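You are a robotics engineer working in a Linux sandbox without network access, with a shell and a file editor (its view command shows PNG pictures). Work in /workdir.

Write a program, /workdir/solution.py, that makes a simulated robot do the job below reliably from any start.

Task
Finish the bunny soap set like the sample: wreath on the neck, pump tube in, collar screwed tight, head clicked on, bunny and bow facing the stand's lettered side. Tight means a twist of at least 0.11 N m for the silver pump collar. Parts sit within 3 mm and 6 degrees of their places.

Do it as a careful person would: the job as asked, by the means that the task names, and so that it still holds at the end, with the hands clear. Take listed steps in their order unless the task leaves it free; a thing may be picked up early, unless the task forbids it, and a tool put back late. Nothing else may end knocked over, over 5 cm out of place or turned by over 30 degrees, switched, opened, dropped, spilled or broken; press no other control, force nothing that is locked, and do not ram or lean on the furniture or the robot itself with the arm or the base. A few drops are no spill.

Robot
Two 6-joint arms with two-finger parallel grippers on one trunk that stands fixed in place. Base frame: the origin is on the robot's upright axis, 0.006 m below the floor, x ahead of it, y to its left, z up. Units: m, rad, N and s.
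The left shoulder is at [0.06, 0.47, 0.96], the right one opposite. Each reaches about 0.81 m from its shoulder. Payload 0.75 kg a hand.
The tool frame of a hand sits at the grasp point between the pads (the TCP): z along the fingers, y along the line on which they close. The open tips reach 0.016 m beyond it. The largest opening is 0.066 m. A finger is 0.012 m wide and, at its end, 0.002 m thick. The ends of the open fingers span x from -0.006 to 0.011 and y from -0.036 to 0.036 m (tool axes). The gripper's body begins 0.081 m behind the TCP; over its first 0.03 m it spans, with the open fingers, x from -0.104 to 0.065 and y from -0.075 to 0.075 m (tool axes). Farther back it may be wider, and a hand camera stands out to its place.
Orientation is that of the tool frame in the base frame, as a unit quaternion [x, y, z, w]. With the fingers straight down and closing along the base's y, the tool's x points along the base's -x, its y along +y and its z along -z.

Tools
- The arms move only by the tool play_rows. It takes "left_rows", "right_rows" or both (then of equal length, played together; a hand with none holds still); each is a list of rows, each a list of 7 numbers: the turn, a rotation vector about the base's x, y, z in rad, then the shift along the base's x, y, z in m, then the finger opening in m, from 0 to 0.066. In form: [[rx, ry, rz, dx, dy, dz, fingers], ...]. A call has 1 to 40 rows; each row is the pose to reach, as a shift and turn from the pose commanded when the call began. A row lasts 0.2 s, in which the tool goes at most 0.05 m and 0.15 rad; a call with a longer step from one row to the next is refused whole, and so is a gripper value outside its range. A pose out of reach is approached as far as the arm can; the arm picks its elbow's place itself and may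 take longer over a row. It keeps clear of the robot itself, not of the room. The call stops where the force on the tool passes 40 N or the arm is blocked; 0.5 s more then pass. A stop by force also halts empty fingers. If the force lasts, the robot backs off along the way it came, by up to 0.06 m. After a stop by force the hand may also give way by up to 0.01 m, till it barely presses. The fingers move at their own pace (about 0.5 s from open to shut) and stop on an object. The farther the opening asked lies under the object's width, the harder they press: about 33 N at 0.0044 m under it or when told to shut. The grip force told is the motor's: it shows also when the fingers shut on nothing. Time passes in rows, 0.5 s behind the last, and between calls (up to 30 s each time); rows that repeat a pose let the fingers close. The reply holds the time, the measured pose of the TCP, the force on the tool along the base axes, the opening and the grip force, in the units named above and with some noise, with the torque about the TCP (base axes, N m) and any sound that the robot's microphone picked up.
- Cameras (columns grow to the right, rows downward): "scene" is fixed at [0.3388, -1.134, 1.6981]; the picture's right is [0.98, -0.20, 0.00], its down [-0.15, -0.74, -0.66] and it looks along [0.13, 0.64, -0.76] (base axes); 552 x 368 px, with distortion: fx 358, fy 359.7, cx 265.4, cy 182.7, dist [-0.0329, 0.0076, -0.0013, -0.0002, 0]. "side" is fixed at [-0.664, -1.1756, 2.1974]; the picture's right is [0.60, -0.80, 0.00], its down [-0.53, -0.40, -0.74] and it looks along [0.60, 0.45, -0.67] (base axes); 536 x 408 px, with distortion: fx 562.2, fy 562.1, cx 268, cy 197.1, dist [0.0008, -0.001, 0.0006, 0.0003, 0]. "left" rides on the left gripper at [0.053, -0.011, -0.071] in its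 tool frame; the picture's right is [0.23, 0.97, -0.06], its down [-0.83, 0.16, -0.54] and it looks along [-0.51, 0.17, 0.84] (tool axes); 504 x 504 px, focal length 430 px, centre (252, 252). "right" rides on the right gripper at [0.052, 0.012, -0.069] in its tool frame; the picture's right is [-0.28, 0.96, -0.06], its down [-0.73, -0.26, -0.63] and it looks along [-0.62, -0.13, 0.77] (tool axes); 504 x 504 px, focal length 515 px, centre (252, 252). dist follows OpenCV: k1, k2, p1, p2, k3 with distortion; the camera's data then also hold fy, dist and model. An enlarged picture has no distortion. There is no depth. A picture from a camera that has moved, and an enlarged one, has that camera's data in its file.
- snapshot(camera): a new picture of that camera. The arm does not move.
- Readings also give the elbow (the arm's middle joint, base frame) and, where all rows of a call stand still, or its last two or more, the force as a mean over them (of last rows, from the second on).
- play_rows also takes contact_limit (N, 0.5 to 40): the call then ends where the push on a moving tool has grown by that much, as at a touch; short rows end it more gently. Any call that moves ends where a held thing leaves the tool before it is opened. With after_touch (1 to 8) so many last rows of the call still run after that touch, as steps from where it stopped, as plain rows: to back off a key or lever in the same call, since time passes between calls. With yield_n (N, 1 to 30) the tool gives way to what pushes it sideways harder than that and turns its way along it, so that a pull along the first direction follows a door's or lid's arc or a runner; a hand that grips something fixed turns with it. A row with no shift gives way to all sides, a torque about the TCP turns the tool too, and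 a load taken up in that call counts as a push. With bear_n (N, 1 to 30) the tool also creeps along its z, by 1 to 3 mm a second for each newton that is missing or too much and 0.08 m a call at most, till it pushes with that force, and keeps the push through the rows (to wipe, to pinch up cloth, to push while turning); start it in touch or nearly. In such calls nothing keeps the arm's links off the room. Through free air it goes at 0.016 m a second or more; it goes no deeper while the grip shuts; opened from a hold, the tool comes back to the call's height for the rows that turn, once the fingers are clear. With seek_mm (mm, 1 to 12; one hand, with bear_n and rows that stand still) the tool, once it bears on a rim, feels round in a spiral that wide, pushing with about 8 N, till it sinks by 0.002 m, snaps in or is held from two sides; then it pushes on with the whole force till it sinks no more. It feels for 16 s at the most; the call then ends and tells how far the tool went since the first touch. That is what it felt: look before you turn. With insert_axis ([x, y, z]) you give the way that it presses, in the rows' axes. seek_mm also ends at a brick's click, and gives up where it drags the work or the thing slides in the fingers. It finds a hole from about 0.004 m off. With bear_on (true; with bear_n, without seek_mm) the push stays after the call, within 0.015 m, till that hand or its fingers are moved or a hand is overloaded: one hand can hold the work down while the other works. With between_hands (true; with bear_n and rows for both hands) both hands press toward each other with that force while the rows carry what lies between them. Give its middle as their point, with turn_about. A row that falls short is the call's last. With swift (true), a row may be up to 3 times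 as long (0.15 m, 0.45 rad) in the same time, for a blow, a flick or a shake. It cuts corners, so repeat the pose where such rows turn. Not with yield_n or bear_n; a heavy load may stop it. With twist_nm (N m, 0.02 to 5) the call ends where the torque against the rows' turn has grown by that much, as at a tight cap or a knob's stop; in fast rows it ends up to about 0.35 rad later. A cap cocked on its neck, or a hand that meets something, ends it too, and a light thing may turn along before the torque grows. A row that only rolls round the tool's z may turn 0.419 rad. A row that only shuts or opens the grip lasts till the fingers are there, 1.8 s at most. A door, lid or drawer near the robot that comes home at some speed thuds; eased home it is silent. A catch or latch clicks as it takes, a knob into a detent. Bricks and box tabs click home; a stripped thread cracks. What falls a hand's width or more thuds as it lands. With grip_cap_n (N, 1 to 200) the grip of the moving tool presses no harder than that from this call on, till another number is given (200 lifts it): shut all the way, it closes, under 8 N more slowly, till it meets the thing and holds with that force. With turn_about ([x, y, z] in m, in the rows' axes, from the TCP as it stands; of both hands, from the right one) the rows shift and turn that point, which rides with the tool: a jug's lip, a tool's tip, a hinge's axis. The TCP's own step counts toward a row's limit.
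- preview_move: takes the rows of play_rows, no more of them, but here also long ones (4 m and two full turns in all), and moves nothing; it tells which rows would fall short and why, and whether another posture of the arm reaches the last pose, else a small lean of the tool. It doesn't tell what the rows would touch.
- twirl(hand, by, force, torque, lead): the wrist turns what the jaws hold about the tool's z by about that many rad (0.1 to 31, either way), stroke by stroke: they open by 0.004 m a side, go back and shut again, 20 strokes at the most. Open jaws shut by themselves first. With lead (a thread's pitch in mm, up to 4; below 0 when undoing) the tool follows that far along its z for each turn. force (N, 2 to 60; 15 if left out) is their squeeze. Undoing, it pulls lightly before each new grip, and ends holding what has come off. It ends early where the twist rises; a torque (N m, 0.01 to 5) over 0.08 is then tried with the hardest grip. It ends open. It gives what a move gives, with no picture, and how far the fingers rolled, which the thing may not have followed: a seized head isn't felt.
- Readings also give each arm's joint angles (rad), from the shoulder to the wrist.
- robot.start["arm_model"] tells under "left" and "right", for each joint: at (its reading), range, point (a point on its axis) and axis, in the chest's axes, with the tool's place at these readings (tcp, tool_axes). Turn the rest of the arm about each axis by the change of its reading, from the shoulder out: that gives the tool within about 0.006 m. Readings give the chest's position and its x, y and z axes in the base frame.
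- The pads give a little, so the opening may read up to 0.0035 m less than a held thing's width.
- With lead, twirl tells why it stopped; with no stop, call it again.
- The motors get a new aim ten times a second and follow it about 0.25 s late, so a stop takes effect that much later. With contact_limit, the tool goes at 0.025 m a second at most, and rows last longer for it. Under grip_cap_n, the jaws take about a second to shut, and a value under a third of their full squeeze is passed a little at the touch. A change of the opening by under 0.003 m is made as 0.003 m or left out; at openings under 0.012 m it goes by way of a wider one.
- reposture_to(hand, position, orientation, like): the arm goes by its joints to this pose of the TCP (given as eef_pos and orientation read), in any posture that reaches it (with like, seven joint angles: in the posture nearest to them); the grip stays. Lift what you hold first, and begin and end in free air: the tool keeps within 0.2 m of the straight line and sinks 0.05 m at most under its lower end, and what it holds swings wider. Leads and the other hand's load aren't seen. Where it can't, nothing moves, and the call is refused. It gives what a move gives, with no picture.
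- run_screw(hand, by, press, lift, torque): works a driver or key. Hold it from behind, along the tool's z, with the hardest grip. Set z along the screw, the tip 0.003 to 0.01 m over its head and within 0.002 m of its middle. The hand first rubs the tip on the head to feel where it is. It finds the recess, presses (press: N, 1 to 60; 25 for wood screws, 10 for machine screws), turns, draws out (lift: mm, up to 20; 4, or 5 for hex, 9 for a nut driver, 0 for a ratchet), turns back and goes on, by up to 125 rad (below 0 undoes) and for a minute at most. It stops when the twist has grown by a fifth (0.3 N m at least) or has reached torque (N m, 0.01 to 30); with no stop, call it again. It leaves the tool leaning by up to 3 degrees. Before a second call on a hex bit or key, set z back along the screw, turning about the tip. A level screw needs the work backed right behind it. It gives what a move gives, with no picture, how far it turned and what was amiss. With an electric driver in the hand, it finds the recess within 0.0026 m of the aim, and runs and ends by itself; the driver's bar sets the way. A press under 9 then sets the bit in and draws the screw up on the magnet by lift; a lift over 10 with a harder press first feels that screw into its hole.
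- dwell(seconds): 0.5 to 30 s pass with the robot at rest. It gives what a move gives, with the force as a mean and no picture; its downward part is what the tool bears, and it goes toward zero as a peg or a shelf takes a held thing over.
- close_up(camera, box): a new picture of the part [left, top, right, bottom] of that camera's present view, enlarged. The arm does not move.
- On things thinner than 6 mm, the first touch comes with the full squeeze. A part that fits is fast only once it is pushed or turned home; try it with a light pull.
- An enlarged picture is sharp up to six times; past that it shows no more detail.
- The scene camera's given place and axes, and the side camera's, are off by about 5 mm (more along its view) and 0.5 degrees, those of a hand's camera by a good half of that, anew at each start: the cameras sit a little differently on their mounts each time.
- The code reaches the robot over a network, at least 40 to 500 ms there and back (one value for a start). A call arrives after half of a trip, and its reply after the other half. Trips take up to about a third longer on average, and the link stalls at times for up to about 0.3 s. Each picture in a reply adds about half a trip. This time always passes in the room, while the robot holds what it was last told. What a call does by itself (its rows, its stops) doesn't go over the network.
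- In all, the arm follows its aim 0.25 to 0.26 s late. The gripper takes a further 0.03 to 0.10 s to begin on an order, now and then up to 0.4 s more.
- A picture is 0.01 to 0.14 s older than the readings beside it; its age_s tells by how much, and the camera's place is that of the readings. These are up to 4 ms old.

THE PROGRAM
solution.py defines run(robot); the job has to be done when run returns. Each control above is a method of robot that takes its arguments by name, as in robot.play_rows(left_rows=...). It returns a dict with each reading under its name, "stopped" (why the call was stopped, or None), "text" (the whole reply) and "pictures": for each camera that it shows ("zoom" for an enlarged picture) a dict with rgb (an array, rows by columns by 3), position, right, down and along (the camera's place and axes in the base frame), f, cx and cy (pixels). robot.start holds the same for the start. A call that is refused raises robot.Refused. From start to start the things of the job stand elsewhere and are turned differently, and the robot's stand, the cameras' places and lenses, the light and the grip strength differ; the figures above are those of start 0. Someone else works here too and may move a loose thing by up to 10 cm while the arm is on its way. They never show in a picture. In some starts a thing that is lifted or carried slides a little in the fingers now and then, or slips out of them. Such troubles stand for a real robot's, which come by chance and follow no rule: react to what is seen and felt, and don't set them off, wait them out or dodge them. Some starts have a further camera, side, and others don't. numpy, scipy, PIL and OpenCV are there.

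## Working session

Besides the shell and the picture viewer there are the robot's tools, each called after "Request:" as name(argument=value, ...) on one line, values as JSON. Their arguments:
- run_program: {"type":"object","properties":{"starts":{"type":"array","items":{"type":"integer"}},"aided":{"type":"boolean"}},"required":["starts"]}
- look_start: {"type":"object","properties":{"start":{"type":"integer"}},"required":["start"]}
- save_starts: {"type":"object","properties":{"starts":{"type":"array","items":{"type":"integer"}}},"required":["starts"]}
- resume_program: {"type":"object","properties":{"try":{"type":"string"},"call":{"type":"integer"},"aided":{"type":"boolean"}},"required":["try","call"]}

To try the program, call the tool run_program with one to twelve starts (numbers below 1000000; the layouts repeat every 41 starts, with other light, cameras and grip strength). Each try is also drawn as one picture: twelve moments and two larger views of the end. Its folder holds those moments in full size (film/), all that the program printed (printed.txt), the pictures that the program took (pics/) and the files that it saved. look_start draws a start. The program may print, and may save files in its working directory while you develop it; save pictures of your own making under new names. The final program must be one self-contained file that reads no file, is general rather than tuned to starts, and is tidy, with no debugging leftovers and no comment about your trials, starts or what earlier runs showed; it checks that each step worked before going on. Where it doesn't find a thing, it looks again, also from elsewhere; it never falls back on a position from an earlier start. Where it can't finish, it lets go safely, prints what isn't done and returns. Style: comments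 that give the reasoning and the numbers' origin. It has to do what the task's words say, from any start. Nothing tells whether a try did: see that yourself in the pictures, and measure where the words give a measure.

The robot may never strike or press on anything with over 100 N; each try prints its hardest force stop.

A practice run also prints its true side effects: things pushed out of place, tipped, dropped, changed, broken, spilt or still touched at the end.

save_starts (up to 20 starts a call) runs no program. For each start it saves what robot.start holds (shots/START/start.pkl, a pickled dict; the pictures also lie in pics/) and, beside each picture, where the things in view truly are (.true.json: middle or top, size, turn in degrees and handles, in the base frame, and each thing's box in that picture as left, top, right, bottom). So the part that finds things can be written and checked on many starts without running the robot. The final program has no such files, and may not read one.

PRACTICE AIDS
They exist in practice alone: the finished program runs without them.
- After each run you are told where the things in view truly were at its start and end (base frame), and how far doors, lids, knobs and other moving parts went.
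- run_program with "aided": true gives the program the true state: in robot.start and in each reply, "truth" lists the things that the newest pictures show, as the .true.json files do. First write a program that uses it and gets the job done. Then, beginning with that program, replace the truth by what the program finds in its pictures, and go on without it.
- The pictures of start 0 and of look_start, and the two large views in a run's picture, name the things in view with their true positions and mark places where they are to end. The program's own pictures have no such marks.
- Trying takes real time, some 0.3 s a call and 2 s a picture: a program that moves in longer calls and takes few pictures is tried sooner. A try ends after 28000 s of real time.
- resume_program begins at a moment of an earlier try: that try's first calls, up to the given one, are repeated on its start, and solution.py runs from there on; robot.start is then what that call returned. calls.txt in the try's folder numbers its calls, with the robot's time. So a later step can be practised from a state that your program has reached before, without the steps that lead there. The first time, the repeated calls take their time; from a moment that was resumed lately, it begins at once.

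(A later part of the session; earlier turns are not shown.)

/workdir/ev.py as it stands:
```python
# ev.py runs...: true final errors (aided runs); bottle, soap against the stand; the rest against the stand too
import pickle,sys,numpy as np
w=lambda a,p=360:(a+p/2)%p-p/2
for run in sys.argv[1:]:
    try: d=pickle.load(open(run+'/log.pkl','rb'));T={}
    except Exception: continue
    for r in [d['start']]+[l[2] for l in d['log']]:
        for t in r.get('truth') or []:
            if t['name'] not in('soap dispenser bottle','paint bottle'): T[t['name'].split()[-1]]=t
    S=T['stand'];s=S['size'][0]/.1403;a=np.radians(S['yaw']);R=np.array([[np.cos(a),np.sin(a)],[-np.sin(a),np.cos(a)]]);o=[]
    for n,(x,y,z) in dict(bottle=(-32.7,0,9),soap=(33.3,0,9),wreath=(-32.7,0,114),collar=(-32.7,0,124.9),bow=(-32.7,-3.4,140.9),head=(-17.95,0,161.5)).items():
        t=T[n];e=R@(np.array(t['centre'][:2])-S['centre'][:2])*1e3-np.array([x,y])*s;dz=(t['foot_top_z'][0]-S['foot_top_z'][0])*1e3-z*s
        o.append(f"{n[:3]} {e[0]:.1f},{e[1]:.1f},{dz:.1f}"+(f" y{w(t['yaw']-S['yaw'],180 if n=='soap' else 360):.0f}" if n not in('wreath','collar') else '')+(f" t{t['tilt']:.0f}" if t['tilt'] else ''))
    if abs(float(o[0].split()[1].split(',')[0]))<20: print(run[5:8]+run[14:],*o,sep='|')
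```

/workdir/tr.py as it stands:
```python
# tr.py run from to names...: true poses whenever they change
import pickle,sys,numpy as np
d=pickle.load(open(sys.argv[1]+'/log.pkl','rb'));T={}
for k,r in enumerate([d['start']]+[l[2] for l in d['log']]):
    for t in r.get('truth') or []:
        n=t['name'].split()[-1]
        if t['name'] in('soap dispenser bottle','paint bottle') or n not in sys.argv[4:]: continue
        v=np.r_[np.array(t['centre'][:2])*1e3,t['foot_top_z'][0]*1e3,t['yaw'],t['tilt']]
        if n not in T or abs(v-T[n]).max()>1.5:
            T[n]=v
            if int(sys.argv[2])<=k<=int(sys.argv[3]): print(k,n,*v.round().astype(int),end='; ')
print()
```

Request:
run_program(starts=[205,214,215,218,220,221,222,223], aided=true)

```text
start 205: the program ran to its end; ended at 1344 s after 851 calls; force stops 0; side effects: none; picture: runs/057_start205/film.png
truly, at the start (base frame, m): marble soap stand middle [0.512, 0.01, 0.773], turned -104.0 degrees; small bunny bottle middle [0.54, 0.134, 0.824], turned 108.0 degrees; paper rose wreath middle [0.468, 0.151, 0.771], turned -148.0 degrees; white pump tube middle [0.507, 0.276, 0.842], turned 143.0 degrees; purple satin bow middle [0.383, -0.092, 0.771], turned -163.0 degrees; oval guest soap middle [0.418, -0.035, 0.775], turned 36.0 degrees; silver pump collar middle [0.402, 0.157, 0.773], turned -159.0 degrees; silver pump head middle [0.346, -0.249, 0.774], turned 128.0 degrees; sample soap set middle [0.464, -0.21, 0.859], turned -97.0 degrees; tall pump holder middle [0.507, 0.276, 0.821], turned -107.0 degrees; sealed sequin box middle [0.632, 0.303, 0.781], turned -96.0 degrees; black plastic tray middle [0.632, 0.303, 0.771], turned -96.0 degrees; scalloped paper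 plate middle [0.704, 0.127, 0.811], turned -70.0 degrees; wrapped napkin pack middle [0.735, 0.137, 0.812], turned -69.0 degrees; flat paintbrush middle [0.647, -0.218, 0.769], turned 27.0 degrees; paint bottle cap middle [0.733, 0.408, 0.999], turned -12.0 degrees
truly, at the end (base frame, m): marble soap stand middle [0.512, 0.01, 0.773], turned -104.0 degrees; small bunny bottle middle [0.519, 0.04, 0.833], turned -104.0 degrees; paper rose wreath middle [0.519, 0.039, 0.876], turned -55.0 degrees; white pump tube middle [0.519, 0.04, 0.856], turned -61.0 degrees; purple satin bow middle [0.516, 0.041, 0.902], turned -107.0 degrees; oval guest soap middle [0.504, -0.019, 0.783], turned 75.0 degrees; silver pump collar middle [0.519, 0.04, 0.889], turned -84.0 degrees; silver pump head middle [0.516, 0.027, 0.923], turned -103.0 degrees; sample soap set middle [0.464, -0.21, 0.859], turned -97.0 degrees; tall pump holder middle [0.507, 0.276, 0.821], turned -107.0 degrees; flat paintbrush middle [0.647, -0.218, 0.769], turned 27.0 degrees; scalloped paper plate middle [0.704, 0.127, 0.811], turned -70.0 degrees; glitter jar lid middle [0.602, 0.531, 0.874], turned -45.0 degrees; wrapped napkin pack middle [0.735, 0.137, 0.812], turned -69.0 degrees; glitter jar middle [0.602, 0.531, 0.821], turned -45.0 degrees; gel pen cap middle [0.765, 0.083, 0.771], turned 89.0 degrees
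bottle within both hands' reach: stopped in row 4 (left hand): the held thing left the tool; the commanded pose is now the measured one
bottle within both hands' reach: the left arm can't get there
left hand clear: stopped in row 1 (left hand): the held thing left the tool; the commanded pose is now the measured one
bottle within both hands' reach: the bottle has slipped
The soap set is finished.

start 214: the program ran to its end; ended at 1079 s after 606 calls; force stops 0; side effects: none; picture: runs/057_start214/film.png
truly, at the start (base frame, m): marble soap stand middle [0.518, -0.073, 0.763], turned -105.0 degrees; small bunny bottle middle [0.494, 0.066, 0.819], turned -162.0 degrees; paper rose wreath middle [0.425, 0.107, 0.761], turned -90.0 degrees; white pump tube middle [0.407, 0.207, 0.838], turned -37.0 degrees; purple satin bow middle [0.338, -0.302, 0.762], turned -143.0 degrees; oval guest soap middle [0.406, 0.018, 0.765], turned 51.0 degrees; silver pump collar middle [0.384, -0.105, 0.763], turned 55.0 degrees; silver pump head middle [0.346, -0.206, 0.764], turned -29.0 degrees; sample soap set middle [0.465, -0.296, 0.857], turned -85.0 degrees; tall pump holder middle [0.407, 0.207, 0.816], turned -113.0 degrees; flat paintbrush middle [0.665, -0.279, 0.759], turned 7.0 degrees; scalloped paper plate middle [0.689, 0.061, 0.803], turned -73.0 degrees
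truly, at the end (base frame, m): marble soap stand middle [0.518, -0.073, 0.763], turned -105.0 degrees; small bunny bottle middle [0.527, -0.041, 0.828], turned -104.0 degrees; paper rose wreath middle [0.527, -0.041, 0.875], turned -63.0 degrees; white pump tube middle [0.527, -0.041, 0.853], turned 168.0 degrees; purple satin bow middle [0.524, -0.04, 0.904], turned -104.0 degrees; oval guest soap middle [0.508, -0.106, 0.774], turned 76.0 degrees; silver pump collar middle [0.527, -0.041, 0.889], turned 170.0 degrees; silver pump head middle [0.523, -0.056, 0.927], turned -104.0 degrees; sample soap set middle [0.465, -0.296, 0.857], turned -85.0 degrees; tall pump holder middle [0.407, 0.207, 0.816], turned -113.0 degrees; glitter jar lid middle [0.566, 0.466, 0.865], turned -120.0 degrees; scalloped paper plate middle [0.689, 0.061, 0.803], turned -73.0 degrees; glitter jar middle [0.566, 0.466, 0.812], turned -120.0 degrees; flat paintbrush middle [0.665, -0.279, 0.759], turned 7.0 degrees; wrapped napkin pack middle [0.718, 0.068, 0.802], turned -72.0 degrees; paint bottle cap middle [0.697, 0.363, 0.989], turned -23.0 degrees
The soap set is finished.

start 215: the program ran to its end; ended at 986 s after 599 calls; force stops 0; side effects: none; picture: runs/057_start215/film.png
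truly, at the start (base frame, m): marble soap stand middle [0.443, -0.016, 0.763], turned -85.0 degrees; small bunny bottle middle [0.396, 0.236, 0.816], turned -91.0 degrees; paper rose wreath middle [0.325, 0.152, 0.76], turned -143.0 degrees; white pump tube middle [0.421, 0.138, 0.834], turned -80.0 degrees; purple satin bow middle [0.304, 0.069, 0.761], turned 98.0 degrees; oval guest soap middle [0.345, 0.017, 0.765], turned -75.0 degrees; silver pump collar middle [0.323, -0.123, 0.763], turned 24.0 degrees; silver pump head middle [0.322, -0.036, 0.764], turned -167.0 degrees; sample soap set middle [0.443, -0.22, 0.853], turned -73.0 degrees; tall pump holder middle [0.421, 0.138, 0.813], turned -71.0 degrees; flat paintbrush middle [0.613, -0.248, 0.759], turned 30.0 degrees; scalloped paper plate middle [0.628, 0.139, 0.802], turned -65.0 degrees; glitter jar lid middle [0.47, 0.469, 0.876], turned -100.0 degrees; sealed sequin box middle [0.55, 0.339, 0.77], turned -71.0 degrees; wrapped napkin pack middle [0.66, 0.153, 0.803], turned -65.0 degrees; black plastic tray middle [0.55, 0.339, 0.761], turned -71.0 degrees
truly, at the end (base frame, m): marble soap stand middle [0.443, -0.016, 0.763], turned -85.0 degrees; small bunny bottle middle [0.44, 0.016, 0.825], turned -85.0 degrees; paper rose wreath middle [0.44, 0.016, 0.87], turned 21.0 degrees; white pump tube middle [0.44, 0.017, 0.849], turned -97.0 degrees; purple satin bow middle [0.436, 0.017, 0.897], turned -85.0 degrees; oval guest soap middle [0.447, -0.047, 0.774], turned -85.0 degrees; silver pump collar middle [0.44, 0.016, 0.883], turned -135.0 degrees; silver pump head middle [0.442, 0.003, 0.92], turned -85.0 degrees; tall pump holder middle [0.421, 0.138, 0.813], turned -71.0 degrees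; sample soap set middle [0.443, -0.22, 0.853], turned -73.0 degrees; scalloped paper plate middle [0.628, 0.139, 0.802], turned -65.0 degrees; wrapped napkin pack middle [0.66, 0.153, 0.803], turned -65.0 degrees; sealed sequin box middle [0.55, 0.339, 0.77], turned -71.0 degrees; black plastic tray middle [0.55, 0.339, 0.761], turned -71.0 degrees; glitter jar lid middle [0.47, 0.469, 0.876], turned -100.0 degrees; glitter jar middle [0.47, 0.469, 0.817], turned -100.0 degrees
truly, parts that move: white craft case lid turns from 0 (shut) to 105 (open) degrees: -0 at the start, -0 to -0 on the way, -0 at the end
wreath on the neck: stopped in row 31 (left hand): the held thing left the tool; the commanded pose is now the measured one
bow on: the bow is not to be seen where it should be
The soap set is finished.

start 218: the program ran to its end; ended at 1418 s after 760 calls; force stops 0; side effects: none; picture: runs/057_start218/film.png
truly, at the start (base frame, m): marble soap stand middle [0.42, -0.046, 0.765], turned -151.0 degrees; small bunny bottle middle [0.393, 0.101, 0.819], turned 38.0 degrees; paper rose wreath middle [0.292, 0.118, 0.763], turned -147.0 degrees; white pump tube middle [0.341, 0.226, 0.837], turned 179.0 degrees; purple satin bow middle [0.282, 0.043, 0.764], turned -13.0 degrees; oval guest soap middle [0.274, -0.263, 0.767], turned -90.0 degrees; silver pump collar middle [0.228, 0.069, 0.765], turned 33.0 degrees; silver pump head middle [0.287, -0.102, 0.766], turned -59.0 degrees; tall pump holder middle [0.341, 0.226, 0.816], turned -97.0 degrees; sample soap set middle [0.357, -0.211, 0.856], turned -92.0 degrees; sealed sequin box middle [0.453, 0.281, 0.772], turned -70.0 degrees; glitter jar lid middle [0.384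, 0.448, 0.878], turned -129.0 degrees; black plastic tray middle [0.453, 0.281, 0.763], turned -70.0 degrees; paint bottle cap middle [0.53, 0.446, 0.991], turned -22.0 degrees; scalloped paper plate middle [0.545, 0.122, 0.806], turned -68.0 degrees; paint bottle middle [0.53, 0.446, 0.946], turned -22.0 degrees
truly, at the end (base frame, m): marble soap stand middle [0.42, -0.046, 0.765], turned -151.0 degrees; small bunny bottle middle [0.448, -0.03, 0.828], turned -152.0 degrees; paper rose wreath middle [0.448, -0.029, 0.874], turned 72.0 degrees; white pump tube middle [0.448, -0.031, 0.852], turned -154.0 degrees; purple satin bow middle [0.446, -0.028, 0.901], turned -152.0 degrees; oval guest soap middle [0.391, -0.061, 0.776], turned 29.0 degrees; silver pump collar middle [0.448, -0.03, 0.887], turned 50.0 degrees; silver pump head middle [0.435, -0.037, 0.924], turned -153.0 degrees; tall pump holder middle [0.341, 0.226, 0.816], turned -97.0 degrees; scalloped paper plate middle [0.545, 0.122, 0.806], turned -68.0 degrees; wrapped napkin pack middle [0.571, 0.13, 0.803], turned -67.0 degrees; sample soap set middle [0.357, -0.211, 0.856], turned -92.0 degrees; sealed sequin box middle [0.453, 0.281, 0.772], turned -70.0 degrees; gel pen cap middle [0.604, 0.078, 0.763], turned 91.0 degrees; black plastic tray middle [0.453, 0.281, 0.763], turned -70.0 degrees; flat paintbrush middle [0.534, -0.144, 0.761], turned -2.0 degrees
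truly, parts that move: white craft case lid turns from 0 (shut) to 105 (open) degrees: -0 at the start, -0 to -0 on the way, -0 at the end
all parts in their places: out of place: bottle
all parts in their places: out of place: bottle
all parts in their places: out of place: wreath
The soap set is finished.

start 220: the program ran to its end; ended at 915 s after 559 calls; force stops 0; side effects: none; picture: runs/057_start220/film.png
truly, at the start (base frame, m): marble soap stand middle [0.374, 0.069, 0.76], turned -54.0 degrees; small bunny bottle middle [0.418, 0.227, 0.814], turned -62.0 degrees; paper rose wreath middle [0.34, 0.199, 0.758], turned -76.0 degrees; white pump tube middle [0.327, 0.329, 0.832], turned -52.0 degrees; purple satin bow middle [0.266, 0.014, 0.759], turned 146.0 degrees; oval guest soap middle [0.347, -0.22, 0.762], turned 35.0 degrees; silver pump collar middle [0.314, -0.055, 0.76], turned -60.0 degrees; silver pump head middle [0.293, -0.108, 0.761], turned -51.0 degrees; sample soap set middle [0.423, -0.148, 0.85], turned -86.0 degrees; tall pump holder middle [0.327, 0.329, 0.811], turned -71.0 degrees; flat paintbrush middle [0.582, -0.181, 0.757], turned -44.0 degrees; scalloped paper plate middle [0.571, 0.217, 0.802], turned -61.0 degrees; wrapped napkin pack middle [0.596, 0.229, 0.8], turned -60.0 degrees; sealed sequin box middle [0.493, 0.414, 0.768], turned -108.0 degrees; black plastic tray middle [0.493, 0.414, 0.758], turned -108.0 degrees; paint bottle cap middle [0.568, 0.518, 0.986], turned 26.0 degrees
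truly, at the end (base frame, m): marble soap stand middle [0.374, 0.069, 0.76], turned -54.0 degrees; small bunny bottle middle [0.356, 0.096, 0.823], turned -54.0 degrees; paper rose wreath middle [0.357, 0.096, 0.868], turned -32.0 degrees; white pump tube middle [0.356, 0.096, 0.847], turned -62.0 degrees; purple satin bow middle [0.354, 0.095, 0.895], turned -56.0 degrees; oval guest soap middle [0.394, 0.043, 0.771], turned 126.0 degrees; silver pump collar middle [0.356, 0.096, 0.881], turned -71.0 degrees; silver pump head middle [0.364, 0.084, 0.918], turned -57.0 degrees; sample soap set middle [0.423, -0.148, 0.85], turned -86.0 degrees; tall pump holder middle [0.327, 0.329, 0.811], turned -71.0 degrees; paint bottle middle [0.514, 0.514, 0.942], turned -11.0 degrees; glitter jar lid middle [0.404, 0.582, 0.87], turned -122.0 degrees; paint bottle cap middle [0.568, 0.518, 0.986], turned 26.0 degrees; paint bottle middle [0.568, 0.518, 0.942], turned 26.0 degrees; paint bottle cap middle [0.514, 0.514, 0.851], turned -20.0 degrees; sealed sequin box middle [0.493, 0.414, 0.768], turned -108.0 degrees
The soap set is finished.

start 221: the program ran to its end; ended at 1085 s after 629 calls; force stops 0; side effects: none; picture: runs/057_start221/film.png
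truly, at the start (base frame, m): marble soap stand middle [0.385, 0.119, 0.759], turned -72.0 degrees; small bunny bottle middle [0.462, 0.236, 0.811], turned -95.0 degrees; paper rose wreath middle [0.335, 0.247, 0.756], turned -70.0 degrees; white pump tube middle [0.345, 0.346, 0.829], turned 133.0 degrees; purple satin bow middle [0.304, -0.191, 0.757], turned 151.0 degrees; oval guest soap middle [0.305, 0.091, 0.761], turned 124.0 degrees; silver pump collar middle [0.339, 0.009, 0.759], turned -133.0 degrees; silver pump head middle [0.262, -0.028, 0.76], turned -102.0 degrees; sample soap set middle [0.422, -0.117, 0.847], turned -82.0 degrees; tall pump holder middle [0.345, 0.346, 0.808], turned -118.0 degrees; flat paintbrush middle [0.535, -0.068, 0.755], turned -66.0 degrees; scalloped paper plate middle [0.613, 0.251, 0.801], turned -66.0 degrees; paint bottle cap middle [0.591, 0.573, 0.985], turned -19.0 degrees; wrapped napkin pack middle [0.64, 0.261, 0.799], turned -65.0 degrees; glitter jar lid middle [0.454, 0.596, 0.86], turned -107.0 degrees; sealed sequin box middle [0.568, 0.426, 0.766], turned -86.0 degrees
truly, at the end (base frame, m): marble soap stand middle [0.385, 0.119, 0.759], turned -72.0 degrees; small bunny bottle middle [0.376, 0.148, 0.82], turned -72.0 degrees; paper rose wreath middle [0.376, 0.148, 0.864], turned 95.0 degrees; white pump tube middle [0.376, 0.148, 0.843], turned -22.0 degrees; purple satin bow middle [0.372, 0.147, 0.891], turned -72.0 degrees; oval guest soap middle [0.394, 0.088, 0.769], turned 107.0 degrees; silver pump collar middle [0.376, 0.148, 0.877], turned -179.0 degrees; silver pump head middle [0.38, 0.135, 0.914], turned -71.0 degrees; tall pump holder middle [0.345, 0.346, 0.808], turned -118.0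 degrees; sample soap set middle [0.422, -0.117, 0.847], turned -82.0 degrees; glitter jar lid middle [0.454, 0.596, 0.86], turned -107.0 degrees; flat paintbrush middle [0.535, -0.068, 0.755], turned -66.0 degrees; paint bottle cap middle [0.591, 0.573, 0.985], turned -19.0 degrees; glitter jar middle [0.454, 0.596, 0.807], turned -107.0 degrees; paint bottle middle [0.591, 0.573, 0.94], turned -19.0 degrees; sealed sequin box middle [0.568, 0.426, 0.766], turned -86.0 degrees
bow on: the bow is not to be seen where it should be
The soap set is finished.

start 222: the program ran to its end; ended at 965 s after 580 calls; force stops 0; side effects: none; picture: runs/057_start222/film.png
truly, at the start (base frame, m): marble soap stand middle [0.509, -0.004, 0.774], turned -158.0 degrees; small bunny bottle middle [0.435, 0.141, 0.83], turned -81.0 degrees; paper rose wreath middle [0.328, -0.289, 0.771], turned -73.0 degrees; white pump tube middle [0.405, 0.283, 0.849], turned -18.0 degrees; purple satin bow middle [0.337, 0.105, 0.772], turned 88.0 degrees; oval guest soap middle [0.32, -0.071, 0.776], turned 138.0 degrees; silver pump collar middle [0.338, 0.013, 0.774], turned 79.0 degrees; silver pump head middle [0.377, -0.12, 0.775], turned 108.0 degrees; tall pump holder middle [0.405, 0.283, 0.827], turned -58.0 degrees; sample soap set middle [0.46, -0.182, 0.869], turned -88.0 degrees; scalloped paper plate middle [0.624, 0.16, 0.816], turned -64.0 degrees; wrapped napkin pack middle [0.652, 0.172, 0.815], turned -63.0 degrees; sealed sequin box middle [0.574, 0.348, 0.781], turned -94.0 degrees; black plastic tray middle [0.574, 0.348, 0.771], turned -94.0 degrees; flat paintbrush middle [0.63, -0.189, 0.77], turned -28.0 degrees; gel pen cap middle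 [0.688, 0.126, 0.771], turned 95.0 degrees
truly, at the end (base frame, m): marble soap stand middle [0.509, -0.004, 0.774], turned -158.0 degrees; small bunny bottle middle [0.541, 0.008, 0.84], turned -156.0 degrees; paper rose wreath middle [0.541, 0.008, 0.888], turned -25.0 degrees; white pump tube middle [0.541, 0.008, 0.865], turned 157.0 degrees; purple satin bow middle [0.54, 0.011, 0.916], turned -157.0 degrees; oval guest soap middle [0.478, -0.017, 0.785], turned -157.0 degrees; silver pump collar middle [0.541, 0.008, 0.901], turned 116.0 degrees; silver pump head middle [0.527, 0.002, 0.94], turned -158.0 degrees; tall pump holder middle [0.405, 0.283, 0.827], turned -58.0 degrees; scalloped paper plate middle [0.624, 0.16, 0.816], turned -64.0 degrees; wrapped napkin pack middle [0.652, 0.172, 0.815], turned -63.0 degrees; sample soap set middle [0.46, -0.182, 0.869], turned -88.0 degrees; gel pen cap middle [0.688, 0.126, 0.771], turned 95.0 degrees; sealed sequin box middle [0.574, 0.348, 0.781], turned -94.0 degrees; black plastic tray middle [0.574, 0.348, 0.771], turned -94.0 degrees; gel pen middle [0.764, 0.132, 0.771], turned 95.0 degrees
The soap set is finished.

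start 223: the program ran to its end; ended at 1258 s after 754 calls; force stops 0; side effects: none; picture: runs/057_start223/film.png
truly, at the start (base frame, m): marble soap stand middle [0.49, -0.028, 0.768], turned 68.0 degrees; small bunny bottle middle [0.488, 0.149, 0.82], turned 108.0 degrees; paper rose wreath middle [0.371, 0.173, 0.765], turned 76.0 degrees; white pump tube middle [0.43, 0.327, 0.838], turned 84.0 degrees; purple satin bow middle [0.377, -0.092, 0.766], turned 71.0 degrees; oval guest soap middle [0.334, -0.263, 0.77], turned 34.0 degrees; silver pump collar middle [0.349, -0.168, 0.768], turned -147.0 degrees; silver pump head middle [0.365, -0.02, 0.769], turned -112.0 degrees; tall pump holder middle [0.43, 0.327, 0.817], turned -72.0 degrees; sample soap set middle [0.453, -0.201, 0.856], turned -102.0 degrees; sealed sequin box middle [0.582, 0.306, 0.776], turned -119.0 degrees; scalloped paper plate middle [0.671, 0.128, 0.809], turned -71.0 degrees; black plastic tray middle [0.582, 0.306, 0.766], turned -119.0 degrees; wrapped napkin pack middle [0.702, 0.137, 0.809], turned -70.0 degrees; glitter jar lid middle [0.522, 0.491, 0.883], turned -103.0 degrees
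truly, at the end (base frame, m): marble soap stand middle [0.49, -0.028, 0.768], turned 68.0 degrees; small bunny bottle middle [0.487, 0.149, 0.82], turned 105.0 degrees; paper rose wreath middle [0.487, 0.148, 0.865], turned 122.0 degrees; white pump tube middle [0.488, 0.148, 0.844], turned 66.0 degrees; purple satin bow middle [0.49, 0.149, 0.891], turned 105.0 degrees; oval guest soap middle [0.325, -0.076, 0.777], turned 117.0 degrees; silver pump collar middle [0.487, 0.149, 0.877], turned -178.0 degrees; silver pump head middle [0.484, 0.162, 0.915], turned 104.0 degrees; tall pump holder middle [0.43, 0.327, 0.817], turned -72.0 degrees; sealed sequin box middle [0.582, 0.306, 0.776], turned -119.0 degrees; black plastic tray middle [0.582, 0.306, 0.766], turned -119.0 degrees; glitter jar lid middle [0.522, 0.491, 0.883], turned -103.0 degrees; sample soap set middle [0.453, -0.201, 0.856], turned -102.0 degrees; glitter jar middle [0.522, 0.491, 0.824], turned -103.0 degrees; scalloped paper plate middle [0.671, 0.128, 0.809], turned -71.0 degrees; paint bottle middle [0.669, 0.431, 0.949], turned -21.0 degrees
soap on the stand: stopped in row 20 (right hand): the held thing left the tool; the commanded pose is now the measured one
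soap on the stand: not found: soap
soap on the stand: not found: soap
soap on the stand: not found: soap
soap on the stand: not found: soap
Not done: soap on the stand, bottle on the stand, all parts in their places
```

```bash
cd /workdir; python3 ev.py runs/057_* | cut -c1-250; python3 tr.py runs/057_start223 400 760 soap | cut -c1-900; cat src/h_scout.py
```

```text
057205|bot -0.3,-0.5,0.6 y0|soa -1.0,-0.7,0.6 y-1|wre 0.7,-0.2,-0.4|col -0.3,-0.5,-0.6|bow -0.5,-0.4,-0.6 y-3|hea -0.7,-0.2,-1.8 y1 t2
057214|bot -0.1,0.4,-0.1 y1|soa 0.8,-1.1,-0.1 y1|wre -0.1,0.4,-0.4|col -0.1,0.4,-0.4|bow -0.3,0.7,-0.6 y1|hea 0.5,0.4,-0.5 y1
057215|bot -0.4,-0.2,0.3 y0|soa -1.0,1.3,0.3 y0|wre -0.4,-0.2,-0.5|col -0.4,-0.2,-1.1|bow -1.8,-0.8,-0.6 y0|hea -1.6,0.7,-0.6 y0
057218|bot -0.1,-0.4,0.1 y-1|soa -0.1,-0.9,0.1 y0|wre -0.6,-1.3,-1.1|col -0.1,-0.4,-0.9|bow 0.7,0.2,-0.6 y-1|hea 0.2,-0.6,0.1 y-2
057220|bot -0.7,1.3,-0.7 y0|soa 0.5,0.9,-0.7 y0|wre -0.1,2.1,-0.5|col -0.7,1.3,-1.1|bow -1.1,2.4,-0.6 y-2|hea -0.6,0.7,-0.6 y-3 t2
057221|bot 0.9,0.4,0.4 y0|soa 0.5,-1.0,0.4 y-1|wre 0.9,0.4,-0.9|col 0.9,0.4,-1.3|bow 0.6,-0.5,-0.6 y0|hea 0.4,0.2,-0.2 y1 t1
057222|bot -0.6,0.9,-0.2 y2|soa -0.6,0.4,-0.2 y1|wre -0.6,0.9,-1.0|col -0.6,0.9,-1.2|bow -0.8,1.2,-1.6 y1|hea -0.5,1.2,-0.8 y0
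407 soap 334 -263 794 34 0; 409 soap 334 -262 805 34 0; 410 soap 325 -77 758 117 90; 


# ----------------------------------------------------------------------------------------------
# Finding things
# ----------------------------------------------------------------------------------------------

# In the order of the search (what is found hides and excludes its look-alikes): the mm to a pixel
# at which a thing is sought; the yaws to try, so close that its rim stays within a pixel; and the
# agreement that it needs, between what the thing itself gives and what the craft supplies do.
Search = namedtuple('Search', 'step yaws sure')
SEARCH = {
    'sample': Search(2.8, np.arange(0, 360, 6), .55),
    'stand': Search(2.5, np.arange(0, 360, 5), .64),
    'bottle': Search(2, [0], .55),
    'fallen bottle': Search(2.5, np.arange(0, 360, 5), .6),
    'holder': Search(2, np.arange(0, 90, 7.5), .58),
    'tube': Search(1.2, [0], .4),
    'wreath': Search(1.2, np.arange(0, 40, 5), .55),
    'soap': Search(1.7, np.arange(0, 180, 15), .65),
    'bow': Search(1.2, np.arange(0, 360, 10), .6),
    'collar': Search(1.2, [0], .57),
    'head': Search(1.2, np.arange(0, 360, 7.5), .6),
}
PERCHES = {None: 0, 'holder': HOLDER_TOP, 'stand': STAND_TOP}  # heights of what a loose part may be on
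WORK_AREA = np.mgrid[.22:.61:.06, -.42:.49:.06].reshape(2, -1).T  # tiles of table that the arms reach
# What to look at (x, y), how far from straight down and toward which azimuth. The first four views
# cover the work area; the others look behind the tall things.
STATIONS = [((.4, -.22), 25, 0), ((.4, -.04), 25, 10), ((.4, .1), 25, -10), ((.4, .28), 25, 0),
            ((.46, .18), 15, -90), ((.36, .05), 30, -80), ((.46, -.12), 15, 90), ((.42, .08), 35, 80),
            ((.32, -.2), 10, 0), ((.32, .28), 10, 0), ((.42, .3), 15, 90), ((.42, -.3), 15, -90)]


class Scout:
    """Moves the hand cameras about and finds things on the table."""

    def __init__(self, belief, eyes, arms, planner):
        self.belief, self.eyes, self.arms, self.planner = belief, eyes, arms, planner
        self.missing = set(SEARCH) - {'fallen bottle'}
        self.hints = []  # places to look at first
        self.toppled = False  # the bottle was last seen lying
        self.dropped = set()  # these may have landed on the stand
        self.seen = {side: set() for side in SIGN}  # by each hand's camera

    def go(self, arm, T):
        """The other hand makes way first, unless it is at work."""
        other = self.arms[OTHER[arm.side]]
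        if not other.load:
            other.park()
        arm.bend_wrist(1)
        arm.travel(T)

    def view(self, point, ignore, slant, azimuth=None, distance=.17):
        """Brings a camera to where it sees a point well. Returns its side."""
        for arm, T in itertools.islice(self.planner.viewpoints(point, ignore, slant, azimuth, distance), 0, 25, 5):
            try:
                self.go(arm, T)
            except NoWay:
                continue
            if arm.opening < WIDEST:
                arm.fingers(WIDEST)
            return arm.side
        raise NoWay('no camera gets a view')

    def find_fingers(self, arm):
        """Nearly shut, the fingers can't be mistaken; wide apart, they tell their distance best, but
        their cut-outs may pass for their rims. So they open by steps, each leaving less doubt (mm)."""
        state = self.belief.save()
        scores = []
        for opening, doubt in ((.012, 3), (.03, 1), (.048, .4), (WIDEST, 0)):
            arm.fingers(opening)
            scores.append(self.eyes.measure_fingers(self.eyes.take(arm.side)))
            self.belief.loosen(arm.side + ' mount', spread(0, 0, doubt / 3, doubt))
        if np.count_nonzero(scores) < 3:
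            self.belief.restore(state)
        else:
            self.seen[arm.side].add('fingers')

    def scan(self, picture, name):
        """Lays a thing's outline on every place of the table in view: (agreement, pose) of the best
        place for each tile and yaw."""
        belief, step = self.belief, SEARCH[name].step
        yaws = max((SEARCH[part].yaws for part in belief.family(name)), key=len)
        shape = self.eyes.shape(name, whole=True)
        to_camera = inv(belief.camera(picture.posture))
        perches = ['holder'] if name == 'tube' else [None, 'stand'] if name in self.dropped else [None]
        obstacles = {perch: Obstacles(belief, 'left', set(SEARCH) - {perch} if perch else belief.family(name))
                     for perch in perches}
        offsets = np.mgrid[-30:30:step, -30:30:step, :1].reshape(3, -1).T * MM
        found, outlines = [], {}
        for perch, (x, y) in itertools.product(perches, WORK_AREA):
            middle = np.array([x, y, belief.table + PERCHES[perch] * belief.mm])
            gaps = obstacles[perch].distances(middle + offsets + UP * .002).min(0)
            places = middle + offsets[gaps < .03 if perch else gaps > .005]
            places = places[picture.shows(picture.pixels(moved(to_camera, places + UP * shape.top / 2 * belief.mm)))]
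            if not len(places):
                continue
            reduced = picture.reduced(moved(to_camera, middle)[2] / picture.f / (step * MM))
            shifts = (places - middle) @ to_camera[:3, :3].T
            for yaw in yaws:
                sighting = Sighting(shape, to_camera @ pose(middle, UP * yaw * DEG), belief.mm)
                aspect = tuple(np.round(unit(inv(sighting.T)[:3, 3]) * 6))  # the same rim shows within 10 degrees
                if aspect not in outlines:
                    outline = sighting.outline(200 if name in ('sample', 'tube') else 90)
                    outlines[aspect] = [column[outline[0][:, 2] >= 0] for column in outline]
                points, _, weights = outlines[aspect]
                normals = sighting.project(reduced, outlines[aspect])[1]
                scores = reduced.agreements(moved(sighting.T, points * belief.mm), shifts, normals, weights)
                found.append((scores.max(), pose(places[scores.argmax()], UP * yaw * DEG)))
        return found

    def confirm(self, picture, name):
        """Measures a thing if it shows beyond doubt, and returns the agreement. A short piece of
        outline fits nearly anywhere, so it counts for less. With each part that rides on the thing,
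        the whole lines up a little less well, and has fewer look-alikes."""
        state = self.belief.save()
        score = self.eyes.measure(picture, name, whole=True) * min(self.eyes.share(picture, name) / .8, 1)
        if score < SEARCH[name].sure - .03 * len(self.belief.riders(name)):
            self.belief.restore(state)
            return 0
        return score

    def note(self, picture, name):
        if self.confirm(picture, name):
            self.seen[picture.posture.side].add(name)

    def suppose(self, name, T, picture):
        """Puts a thing where a picture suggests: on that line of sight, wherever the camera truly is."""
        belief, middle = self.belief, SHAPES[name].middle * [1, 1, name != 'tube']
        ray = moved(inv(belief.camera(picture.posture)) @ T, middle * belief.mm)
        level = round((T[2, 3] - belief.table) / belief.mm)

        def at():
            camera = belief.camera(picture.posture)
            along, height = camera[:3, :3] @ ray, belief.table + (level + middle[2]) * belief.mm
            place = camera[:3, 3] + along * (height - camera[2, 3]) / along[2]
            return pose(place, T[:3, :3]) @ pose(-middle * belief.mm)

        belief.put(name, None, at, spread(3, 5, 4, 3) if level else spread(0, 5, 4, 0))  # on a perch it may lean

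    def trial(self, name, T, picture):
        state = self.belief.save()
        self.suppose(name, T, picture)
        score = self.confirm(picture, name)
        self.belief.restore(state)
        return score

    def seek(self, name, pictures, scans):
        """Tries the best places of a scan in earnest. True if the thing is at one of them."""
        places = [(T, picture) for picture in scans
                  for _, T in sorted(self.scan(picture, name), key=lambda found: -found[0])[:5]]
        scores = [self.trial(name, *place) for place in places]
        if not any(scores):
            return False
        T, best = places[np.argmax(scores)]
        if name == 'stand':  # only its recesses tell one end from the other
            T = max(T, T @ about_z(np.pi), key=lambda S: self.trial(name, S, best))
        self.suppose(name, T, best)
        for picture in sorted(pictures, key=lambda picture: picture is not best):
            self.note(picture, name)
        return True

    def found(self, name):
        belief = self.belief
        belief.ground = np.vstack([belief.ground, moved(belief.where(name), bulk_points(name) * belief.mm)[:, :2]])
        self.missing -= BOTTLES if name in BOTTLES else {name}
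        if name in BOTTLES:
            self.toppled = name != 'bottle'
            belief.forget(*BOTTLES - {name})
        if name == 'holder':  # the tube is in it
            self.hints.append((belief.where(name) @ belief.up(HOLDER_TOP))[:3, 3])

    def lose(self, name):
        """Till it is found, the arms keep clear of where it was."""
        self.missing |= BOTTLES if name in BOTTLES else {name}
        self.hints.append(moved(self.belief.where(name), self.eyes.shape(name, whole=True).middle * self.belief.mm))

    def tour(self):
        """Brings a camera to one place after another, and yields its side."""
        for place, slant, azimuth in STATIONS:
            hinted = True
            while hinted:
                hinted = bool(self.hints)
                try:
                    if hinted:
                        yield self.view(self.hints.pop(), list(SEARCH), 20 * DEG, distance=.35)
                    else:
                        yield self.view(np.r_[place, self.belief.table], list(SEARCH), slant * DEG, azimuth * DEG, .42)
                except NoWay:
                    continue

    def find(self):
        """Looks about till all things are found, and each camera has seen its fingers and a thing
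        that the other has seen: that ties the arms' errors together. At first nothing is decided on
        fewer than the four views that cover the work area, so that each thing can outdo its look-alikes."""
        tour, pictures, fresh = self.tour(), [], []
        while self.missing or not self.seen['left'] & self.seen['right'] > {'fingers'}:
            side = next(tour, None)
            if side is None:
                raise Trouble('not found: ' + ', '.join(self.missing or ['how the cameras sit']))
            if 'fingers' not in self.seen[side]:
                self.find_fingers(self.arms[side])
            picture = self.eyes.mosaic(side)
            for name in [name for name in SEARCH if name not in self.missing]:
                self.note(picture, name)
            pictures = pictures[-4:] + [picture]
            fresh.append(picture)
            if len(pictures) < 4 and 'sample' in self.missing:
                continue
            for name in SEARCH:
                if name in self.missing and self.seek(name, pictures, fresh):
                    self.found(name)
            fresh = []
        self.hints = []
```

View /workdir/runs/057_start223/film.png

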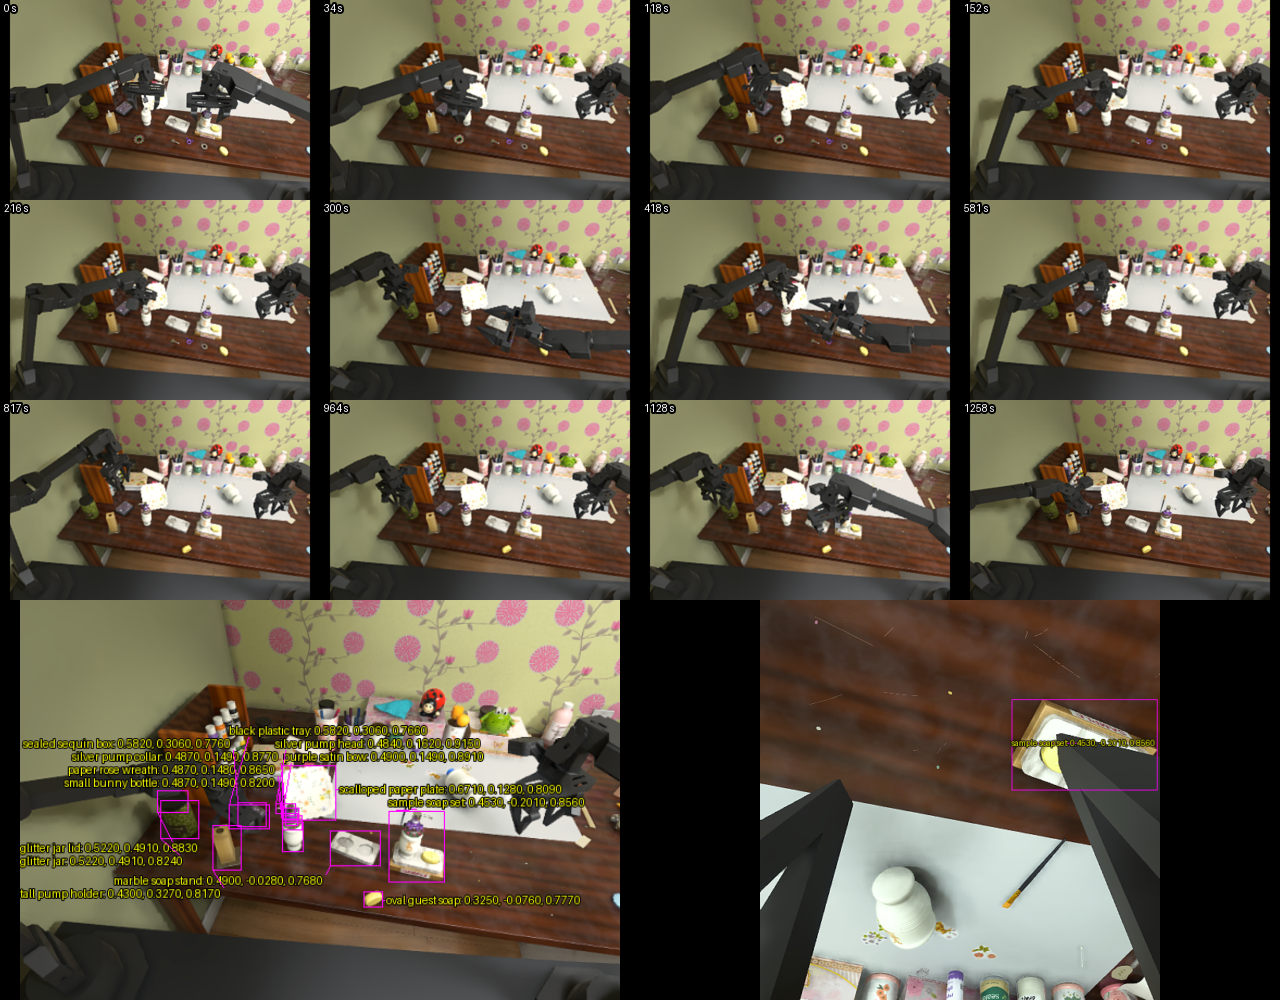

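```bash
cd /workdir; awk '$1>=400 && $1<=412' runs/057_start223/dev.txt | cut -c1-170; echo; grep -n "" runs/057_start218/dev.txt | awk -F: '{ $1=""; print }' | awk '$1>=520' | grep -E "> |error|bunny|DONE|seek|sink" | cut -c1-130 | head -70; python3 tr.py runs/057_start218 500 760 bottle stand | cut -c1-1200
```

```text
400 . r [ 335.6 -262.7  808.7] F 0 1 3 T 0.04 o 40.8 0  
401 . r [ 335.3 -263.8  801.8] F 0 1 2 T 0.0 o 40.8 0  
402 fit soap 0.87 chi 0 0.2d 0.4mm
402 fit soap 0.87 chi 0 0.2d 0.4mm
402 trim 0.7 0 0.7 q3 2.13
403 . r [ 335.3 -264.6  793.5] F -4 -3 2 T 0.03 o 40.8 0  
403 step 1.3 -1.3
404 . r [ 337.2 -263.4  788.8] F 0 -1 2 T 0.07 o 40.8 0  
404 step 1.1 1.4
405 . r [ 336.6 -263.9  786.9] F 0 -1 2 T -0.01 o 40.8 0  
405 step 0.3 -0.5
405 < sink ([ 329.1 -266.9  785.5]) = -0.0004901
406 . r [ 336.2 -263.6  786.5] F 1 1 5 T 0.0 o 33.3 5 {'grip_cap_n': 6} 
407 . r [ 336.  -261.9  820.7] F -1 0 -5 T -0.04 o 33.3 4  
408 fit soap 0.87 chi 1 0.2d 0.8mm
408 fit soap 0.87 chi 0 0.2d 0.8mm
408 > place (right soap [340. -50.] 8)
409 . r [ 336.  -261.6  831.7] F 1 0 -5 T -0.04 o 33.3 5  
410 ! r [341.  -45.3 831.1] F -1 -2 1 T 0.01 o 13.9 0  {'stopped': 'stopped in row 20 (right hand): the held thing left the tool; the commanded pose is now the measured o
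410 > recover (stopped in row 20 (right hand): the held thing left the tool; the commanded pose is now the measured one)
411 . r [340.8 -45.8 831.1] F 1 -1 0 T 0.0 o 24.8 0  
412 . r [ 342.3  -42.1 1062.4] F -8 -10 -6 T -0.02 o 24.8 0  

 522 < error (bottle) = (0.6529 0.2327)
 522 DONE bottle on the stand ('stand', 0.42, -0.046, 0.757, -151.0, 0) ('bottle', 0.448, -0.03, 0.766, -152.0, 0)
 530 < bunny (<<run_path>.Picture object at 0x7f8bfcc8c750>) = -0.01343
 530 > inspect (bottle)
 533 < error (bottle) = (3.088 2.903)
 537 < error (bottle) = (3.101 3.02)
 543 < error (bottle) = (2.162 2.739)
 543 < error (bottle) = (2.162 2.739)
 543 < error (bottle) = (2.162 2.739)
 543 > inspect (soap)
 548 < error (soap) = (1.022 1.289)
 548 < error (soap) = (1.022 1.289)
 548 < error (soap) = (1.022 1.289)
 548 > inspect (bow  0.2618)
 552 > inspect (head  0.2618)
 557 < error (wreath) = (0.5658 0.1373)
 557 < error (tube) = (0.5423 0.0896)
 557 < error (collar) = (0.4715 0.2524)
 557 < error (bow) = (1.064 1.624)
 557 < error (head) = (0.6386 2.791)
 557 < error (soap) = (1.05 1.212)
 557 < error (bottle) = (3.238 1.754)
 557 > inspect (bottle)
 560 < error (bottle) = (4.216 4.305)
 564 < error (bottle) = (4.017 4.167)
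 569 < error (bottle) = (3.291 3.681)
 569 < error (bottle) = (3.291 3.681)
 569 > recover (out of place  bottle)
 577 < bunny (<<run_path>.Picture object at 0x7f8bfc9d5a50>) = None
 577 > inspect (bottle)
 580 < error (bottle) = (3.313 3.544)
 584 < error (bottle) = (3.528 3.85)
 589 < error (bottle) = (2.716 3.441)
 589 < error (bottle) = (2.716 3.441)
 589 < error (bottle) = (2.716 3.441)
 589 > inspect (soap)
 594 < error (soap) = (1.004 1.546)
 594 < error (soap) = (1.004 1.546)
 594 < error (soap) = (1.004 1.546)
 594 > inspect (bow  0.2618)
 598 > inspect (head  0.2618)
 603 < error (wreath) = (2.084 0.2151)
 603 < error (tube) = (1.505 0.4482)
 603 < error (collar) = (2.527 0.6464)
 603 < error (bow) = (1.189 3.241)
 603 < error (head) = (2.928 3.576)
 603 < error (soap) = (1.025 1.461)
 603 < error (bottle) = (3.876 3.049)
 603 > inspect (bottle)
 606 < error (bottle) = (4.264 4.455)
 610 < error (bottle) = (4.095 4.289)
 615 < error (bottle) = (3.456 3.928)
 615 < error (bottle) = (3.456 3.928)
 615 > recover (out of place  bottle)
 622 < bunny (<<run_path>.Picture object at 0x7f8bfc8f13d0>) = None
 622 > inspect (bottle)
 625 < error (bottle) = (3.31 3.789)
 629 < error (bottle) = (3.379 4.042)
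 634 < error (bottle) = (2.738 3.614)
 634 < error (bottle) = (2.738 3.614)
 634 < error (bottle) = (2.738 3.614)
 634 > inspect (soap)
 639 < error (soap) = (0.9886 1.445)
 639 < error (soap) = (0.9886 1.445)
 639 < error (soap) = (0.9886 1.445)
 639 > inspect (bow  0.2618)
 643 > inspect (head  0.2618)
 648 < error (wreath) = (3.692 1.146)
 648 > inspect (wreath)
 653 < error (wreath) = (3.654 2.168)
505 bottle 448 -29 784 -152 0; 506 bottle 450 -31 780 -152 0; 511 bottle 449 -32 778 -152 0; 513 bottle 447 -32 778 -152 0; 515 bottle 450 -31 778 -152 1; 517 bottle 446 -30 774 -152 0; 518 bottle 448 -31 769 -152 0; 519 bottle 448 -30 767 -152 0; 
```

```bash
cd /workdir; cat src/b_parts.py
```

```text
# ----------------------------------------------------------------------------------------------
# The parts of this kind of set. The measures are photogrammetric, in mm at nominal size; one
# common factor, found in the pictures, gives the size of the set at hand.
# ----------------------------------------------------------------------------------------------

BELLY = smooth([(18.2, 18), (23.1, 26), (26.3, 34), (28.8, 42), (29.35, 50), (28.7, 62), (27.4, 75),
                (26.6, 86)])
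ROSE = Turned([(1.5, 3.3), (3.6, 4.2), (5, 5.7), (5.5, 7.6), (5, 9.4), (3.6, 10.9), (1.5, 11.8)])
# The bunny's outline on the unrolled belly: mm round from the front, and height.
BUNNY = np.array([(-10.4, 53), (-8.4, 54.4), (-6, 54.8), (-7.6, 59.4), (-8, 64.8), (-11, 66), (-11.6, 68.4),
                  (-10, 73), (-7.4, 76.4), (-7.8, 79.4), (-10.6, 81.2), (-9.8, 83.8), (-5.8, 85.4),
                  (0, 84.6), (2.6, 87.8), (7, 89), (4.6, 85), (10.4, 83.8), (8.6, 82), (1.4, 81.4),
                  (1.8, 75.4), (5.6, 69.4), (8.6, 64.4), (9.2, 58.4), (11.2, 56), (9.4, 52.8), (0.6, 52),
                  (-10.4, 53)])
BOTTLE_RECESS, SOAP_RECESS = -32.7, 33.3  # along the stand
STAND_TOP, PLINTH, NECK_TOP, HOLDER_TOP = 16., 22., 126., 120.
# As in the sample: what each part sits on, and where on it.
SEATS = {'wreath': ('bottle', (0, 0, 104)), 'tube': ('bottle', (0, 0, NECK_TOP)),
         'collar': ('bottle', (0, 0, 114.9)), 'bow': ('bottle', (0, 0, 130.9)),
         'head': ('bottle', (0, 0, 151.5)), 'soap': ('stand', (SOAP_RECESS, 0, 8.8)),
         'bottle': ('stand', (BOTTLE_RECESS, 0, 9.2))}


def on_belly(around, z):
    r, angle = np.interp(z, BELLY[:, 1], BELLY[:, 0]), around / 29
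    return np.stack([r * np.sin(angle), -r * np.cos(angle), z], -1)


def bow_loop(side, inner_z, outer_z):
    t = np.linspace(.15, np.pi - .15, 17)
    out = np.sin(t)
    return np.c_[side * 21.05 * out, -14 - .9 * out + 6.66 * np.cos(t) * out ** .87,
                 inner_z + (outer_z - inner_z) * out]


SHAPES = {
    'bottle': Shape(
        [(Turned(smooth([(19.8, 0), (21.8, 1.5), (22.2, 4), (21.7, 7), (20.7, 10), (18, 16)])), 1),
         (Turned(BELLY), 1),
         (Turned(smooth([(24, 88), (27.1, 91), (28.1, 94), (27.1, 97), (23.2, 100), (15.3, 103)])), 1),
         (Turned([(12.6, 103.7), (12.6, NECK_TOP)], bore=10.4), 1)],
        [(ring(12.6, NECK_TOP), .5), (ring(10.4, NECK_TOP), 1.5)]),
    'wreath': Shape(
        [(Turned([(26.5, 0), (26.5, 2)], bore=13.65), 0)]
        + [(Placed(ROSE, about_z(k * 40 * DEG) @ pose((23.74, 0, 0))), .5) for k in range(9)],
        [(ring(13.65, 2), 1), (ring(13.65, 0), .3)]),
    'tube': Shape(
        [(Turned([(12.2, 0), (12.2, 2)]), 1), (Turned([(7.4, 2), (7.4, 14.5), (5.85, 16)]), .5),
         (Turned([(3.8, 16), (3.8, 36), (2.75, 37)]), 1), (Turned([(7, -28), (7, 0)]), .3),
         (Turned([(2.5, -114), (2.5, -28)]), 1)],
        [(ring(12.2, 2), .3), (ring(7.4, 14.5), .3), (ring(3.8, 36), .3)]),
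    'collar': Shape(
        [(Turned([(16.56, 0), (16.56, 14.8), (15.34, 16)], bore=8), .3)],
        [(ring(8, 16), 1), (ring(15.34, 16), 1), (ring(16.56, 14.8), .3)]),
    'bow': Shape(
        [(Turned([(11.56, 0), (11.56, 9)], bore=8.1), 1)]
        + [(Hull(bow_loop(side, 8.7, 14), bow_loop(side, 4.4, .1)), .7) for side in (-1, 1)],
        [(ring(8.1, 9), 1), (ring(11.56, 9), 1)] + [(bow_loop(side, 8.7, 14), .5) for side in (-1, 1)]),
    'head': Shape(
        [(Turned([(11.1, 0), (11.1, 15.3), (9.5, 17.7)]), .2),
         (Placed(Turned([(2.65, 10), (2.65, 34.1)]), pose((0, 0, 14.85), (0, 93 * DEG, 0))), .6),
         (Placed(Turned([(2.5, 0), (2.5, 8.3)]), pose((38.2, 0, 8.55), (0, -41 * DEG, 0))), .6)],
        [(ring(9.5, 17.7), 1)]),
    'soap': Shape(
        [(Turned(smooth([(20, 0), (23.7, 1.5), (25.1, 4), (25, 10), (25.1, 16), (22.9, 18.5), (22, 20)]),
                 oval=.709), 1)],
        [(ring(22, 20, ry=15.6), .3)]),
    'stand': Shape(
        [(Block(70.15, 38.15, 0, STAND_TOP, 12.4), .5)],
        [(rounded(70.15, 38.15, 12.4, STAND_TOP), 1), (ring(23.3, STAND_TOP, BOTTLE_RECESS), 1),
         (ring(26.5, STAND_TOP, SOAP_RECESS, ry=19.6), 1)]),
    'holder': Shape(
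        [(Block(20.1, 20.1, 4, HOLDER_TOP, .3), 1), (Block(34, 34, 0, 3.2, .3), .3)],
        [(rounded(20.1, 20.1, .3, HOLDER_TOP), .5)]),
}
SHAPES['sample'] = Shape.joined(
    (Shape([(Block(75, 42.5, 0, PLINTH), .5)], [(rounded(75, 42.5, 1, PLINTH), .5)]), pose()),
    (SHAPES['stand'], pose((0, 0, PLINTH))), (SHAPES['soap'], pose((SOAP_RECESS, 0, 31))),
    (SHAPES['bottle'], pose((BOTTLE_RECESS, 0, 31.7))),
    *[(SHAPES[name], pose((BOTTLE_RECESS, 0, 31.7)) @ pose(SEATS[name][1]))
      for name in ('wreath', 'collar', 'bow', 'head')])
# A bottle that has fallen over counts as a thing of its own, with its origin under the belly's grip.
# It lies on belly and shoulder, its top toward x.
BOTTLES = {'bottle', 'fallen bottle'}
BELLY_GRIP = 76
LYING = pose((0, 0, 28.8)) @ about_y(91 * DEG) @ pose(-UP * BELLY_GRIP)
SHAPES['fallen bottle'] = Shape.joined((Shape(SHAPES['bottle'].solids[:3]), LYING))


def drum(r, bottom, top, x=0.):
    return x, 0, r, r, r, bottom, top


# The room that each thing takes, for keeping clear of it. Boxes with rounded corners:
# middle x, y, half length, half width, corner radius, bottom, top.
BULK = {
    'bottle': [drum(22.2, 0, 26), drum(29.3, 26, 101), drum(12.6, 101, NECK_TOP)],
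    'fallen bottle': [(-18, 0, 58, 29.5, 10, 0, 58), (67, 0, 27, 41, 20, 0, 70)],
    'wreath': [drum(29.5, 0, 12)],
    'tube': [drum(12.2, 0, 2), drum(7.4, -30, 16), drum(3.8, -114, 37)],
    'collar': [drum(16.7, 0, 16)],
    'bow': [drum(11.6, 0, 9), (0, -14.5, 21, 4, 4, 0, 14)],
    'head': [drum(11.1, 0, 18), (22, 0, 19, 3, 3, 10, 18)],
    'soap': [(0, 0, 25, 17.7, 17.7, 0, 20)],
    'stand': [(0, 0, 70, 38, 12, 0, STAND_TOP)],
    'holder': [(0, 0, 20, 20, 1, 0, HOLDER_TOP), (0, 0, 34, 34, 1, 0, 4)],
    'sample': [(0, 0, 75, 43, 1, 0, 38), (33, 0, 25, 18, 18, 0, 51), drum(30, 0, 177, -33),
               (-18, 0, 27, 12, 12, 0, 201)],
}

TIPS = np.array([3.6, 0, 16]) * MM  # midway between the fingers' ends, in the tool's axes


def finger(side, opening, z, extra=0.):
    """A finger's cross-section at the tool's z (mm): a wedge, 10 by 1.5 mm at its tip."""
    back = (16 - z) / 30
    return [(x, side * (opening / MM / 2 + y), z)
            for x in (-1.4 - 10.5 * back - extra, 8.6 + 5.7 * back + extra)
            for y in (2.9 * back - extra, 1.5 + min(13.8 * back, 22) + extra)]


def finger_shape(opening):
    """The outer 30 mm of both fingers. Their roots only serve to hide the cut."""
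    return Shape([(Hull(finger(side, opening, a, extra), finger(side, opening, b, extra)), weight)
                  for side in (-1, 1) for a, b, extra, weight in [(16, -14, 0, 1), (-13, -40, 1, 0)]])
```

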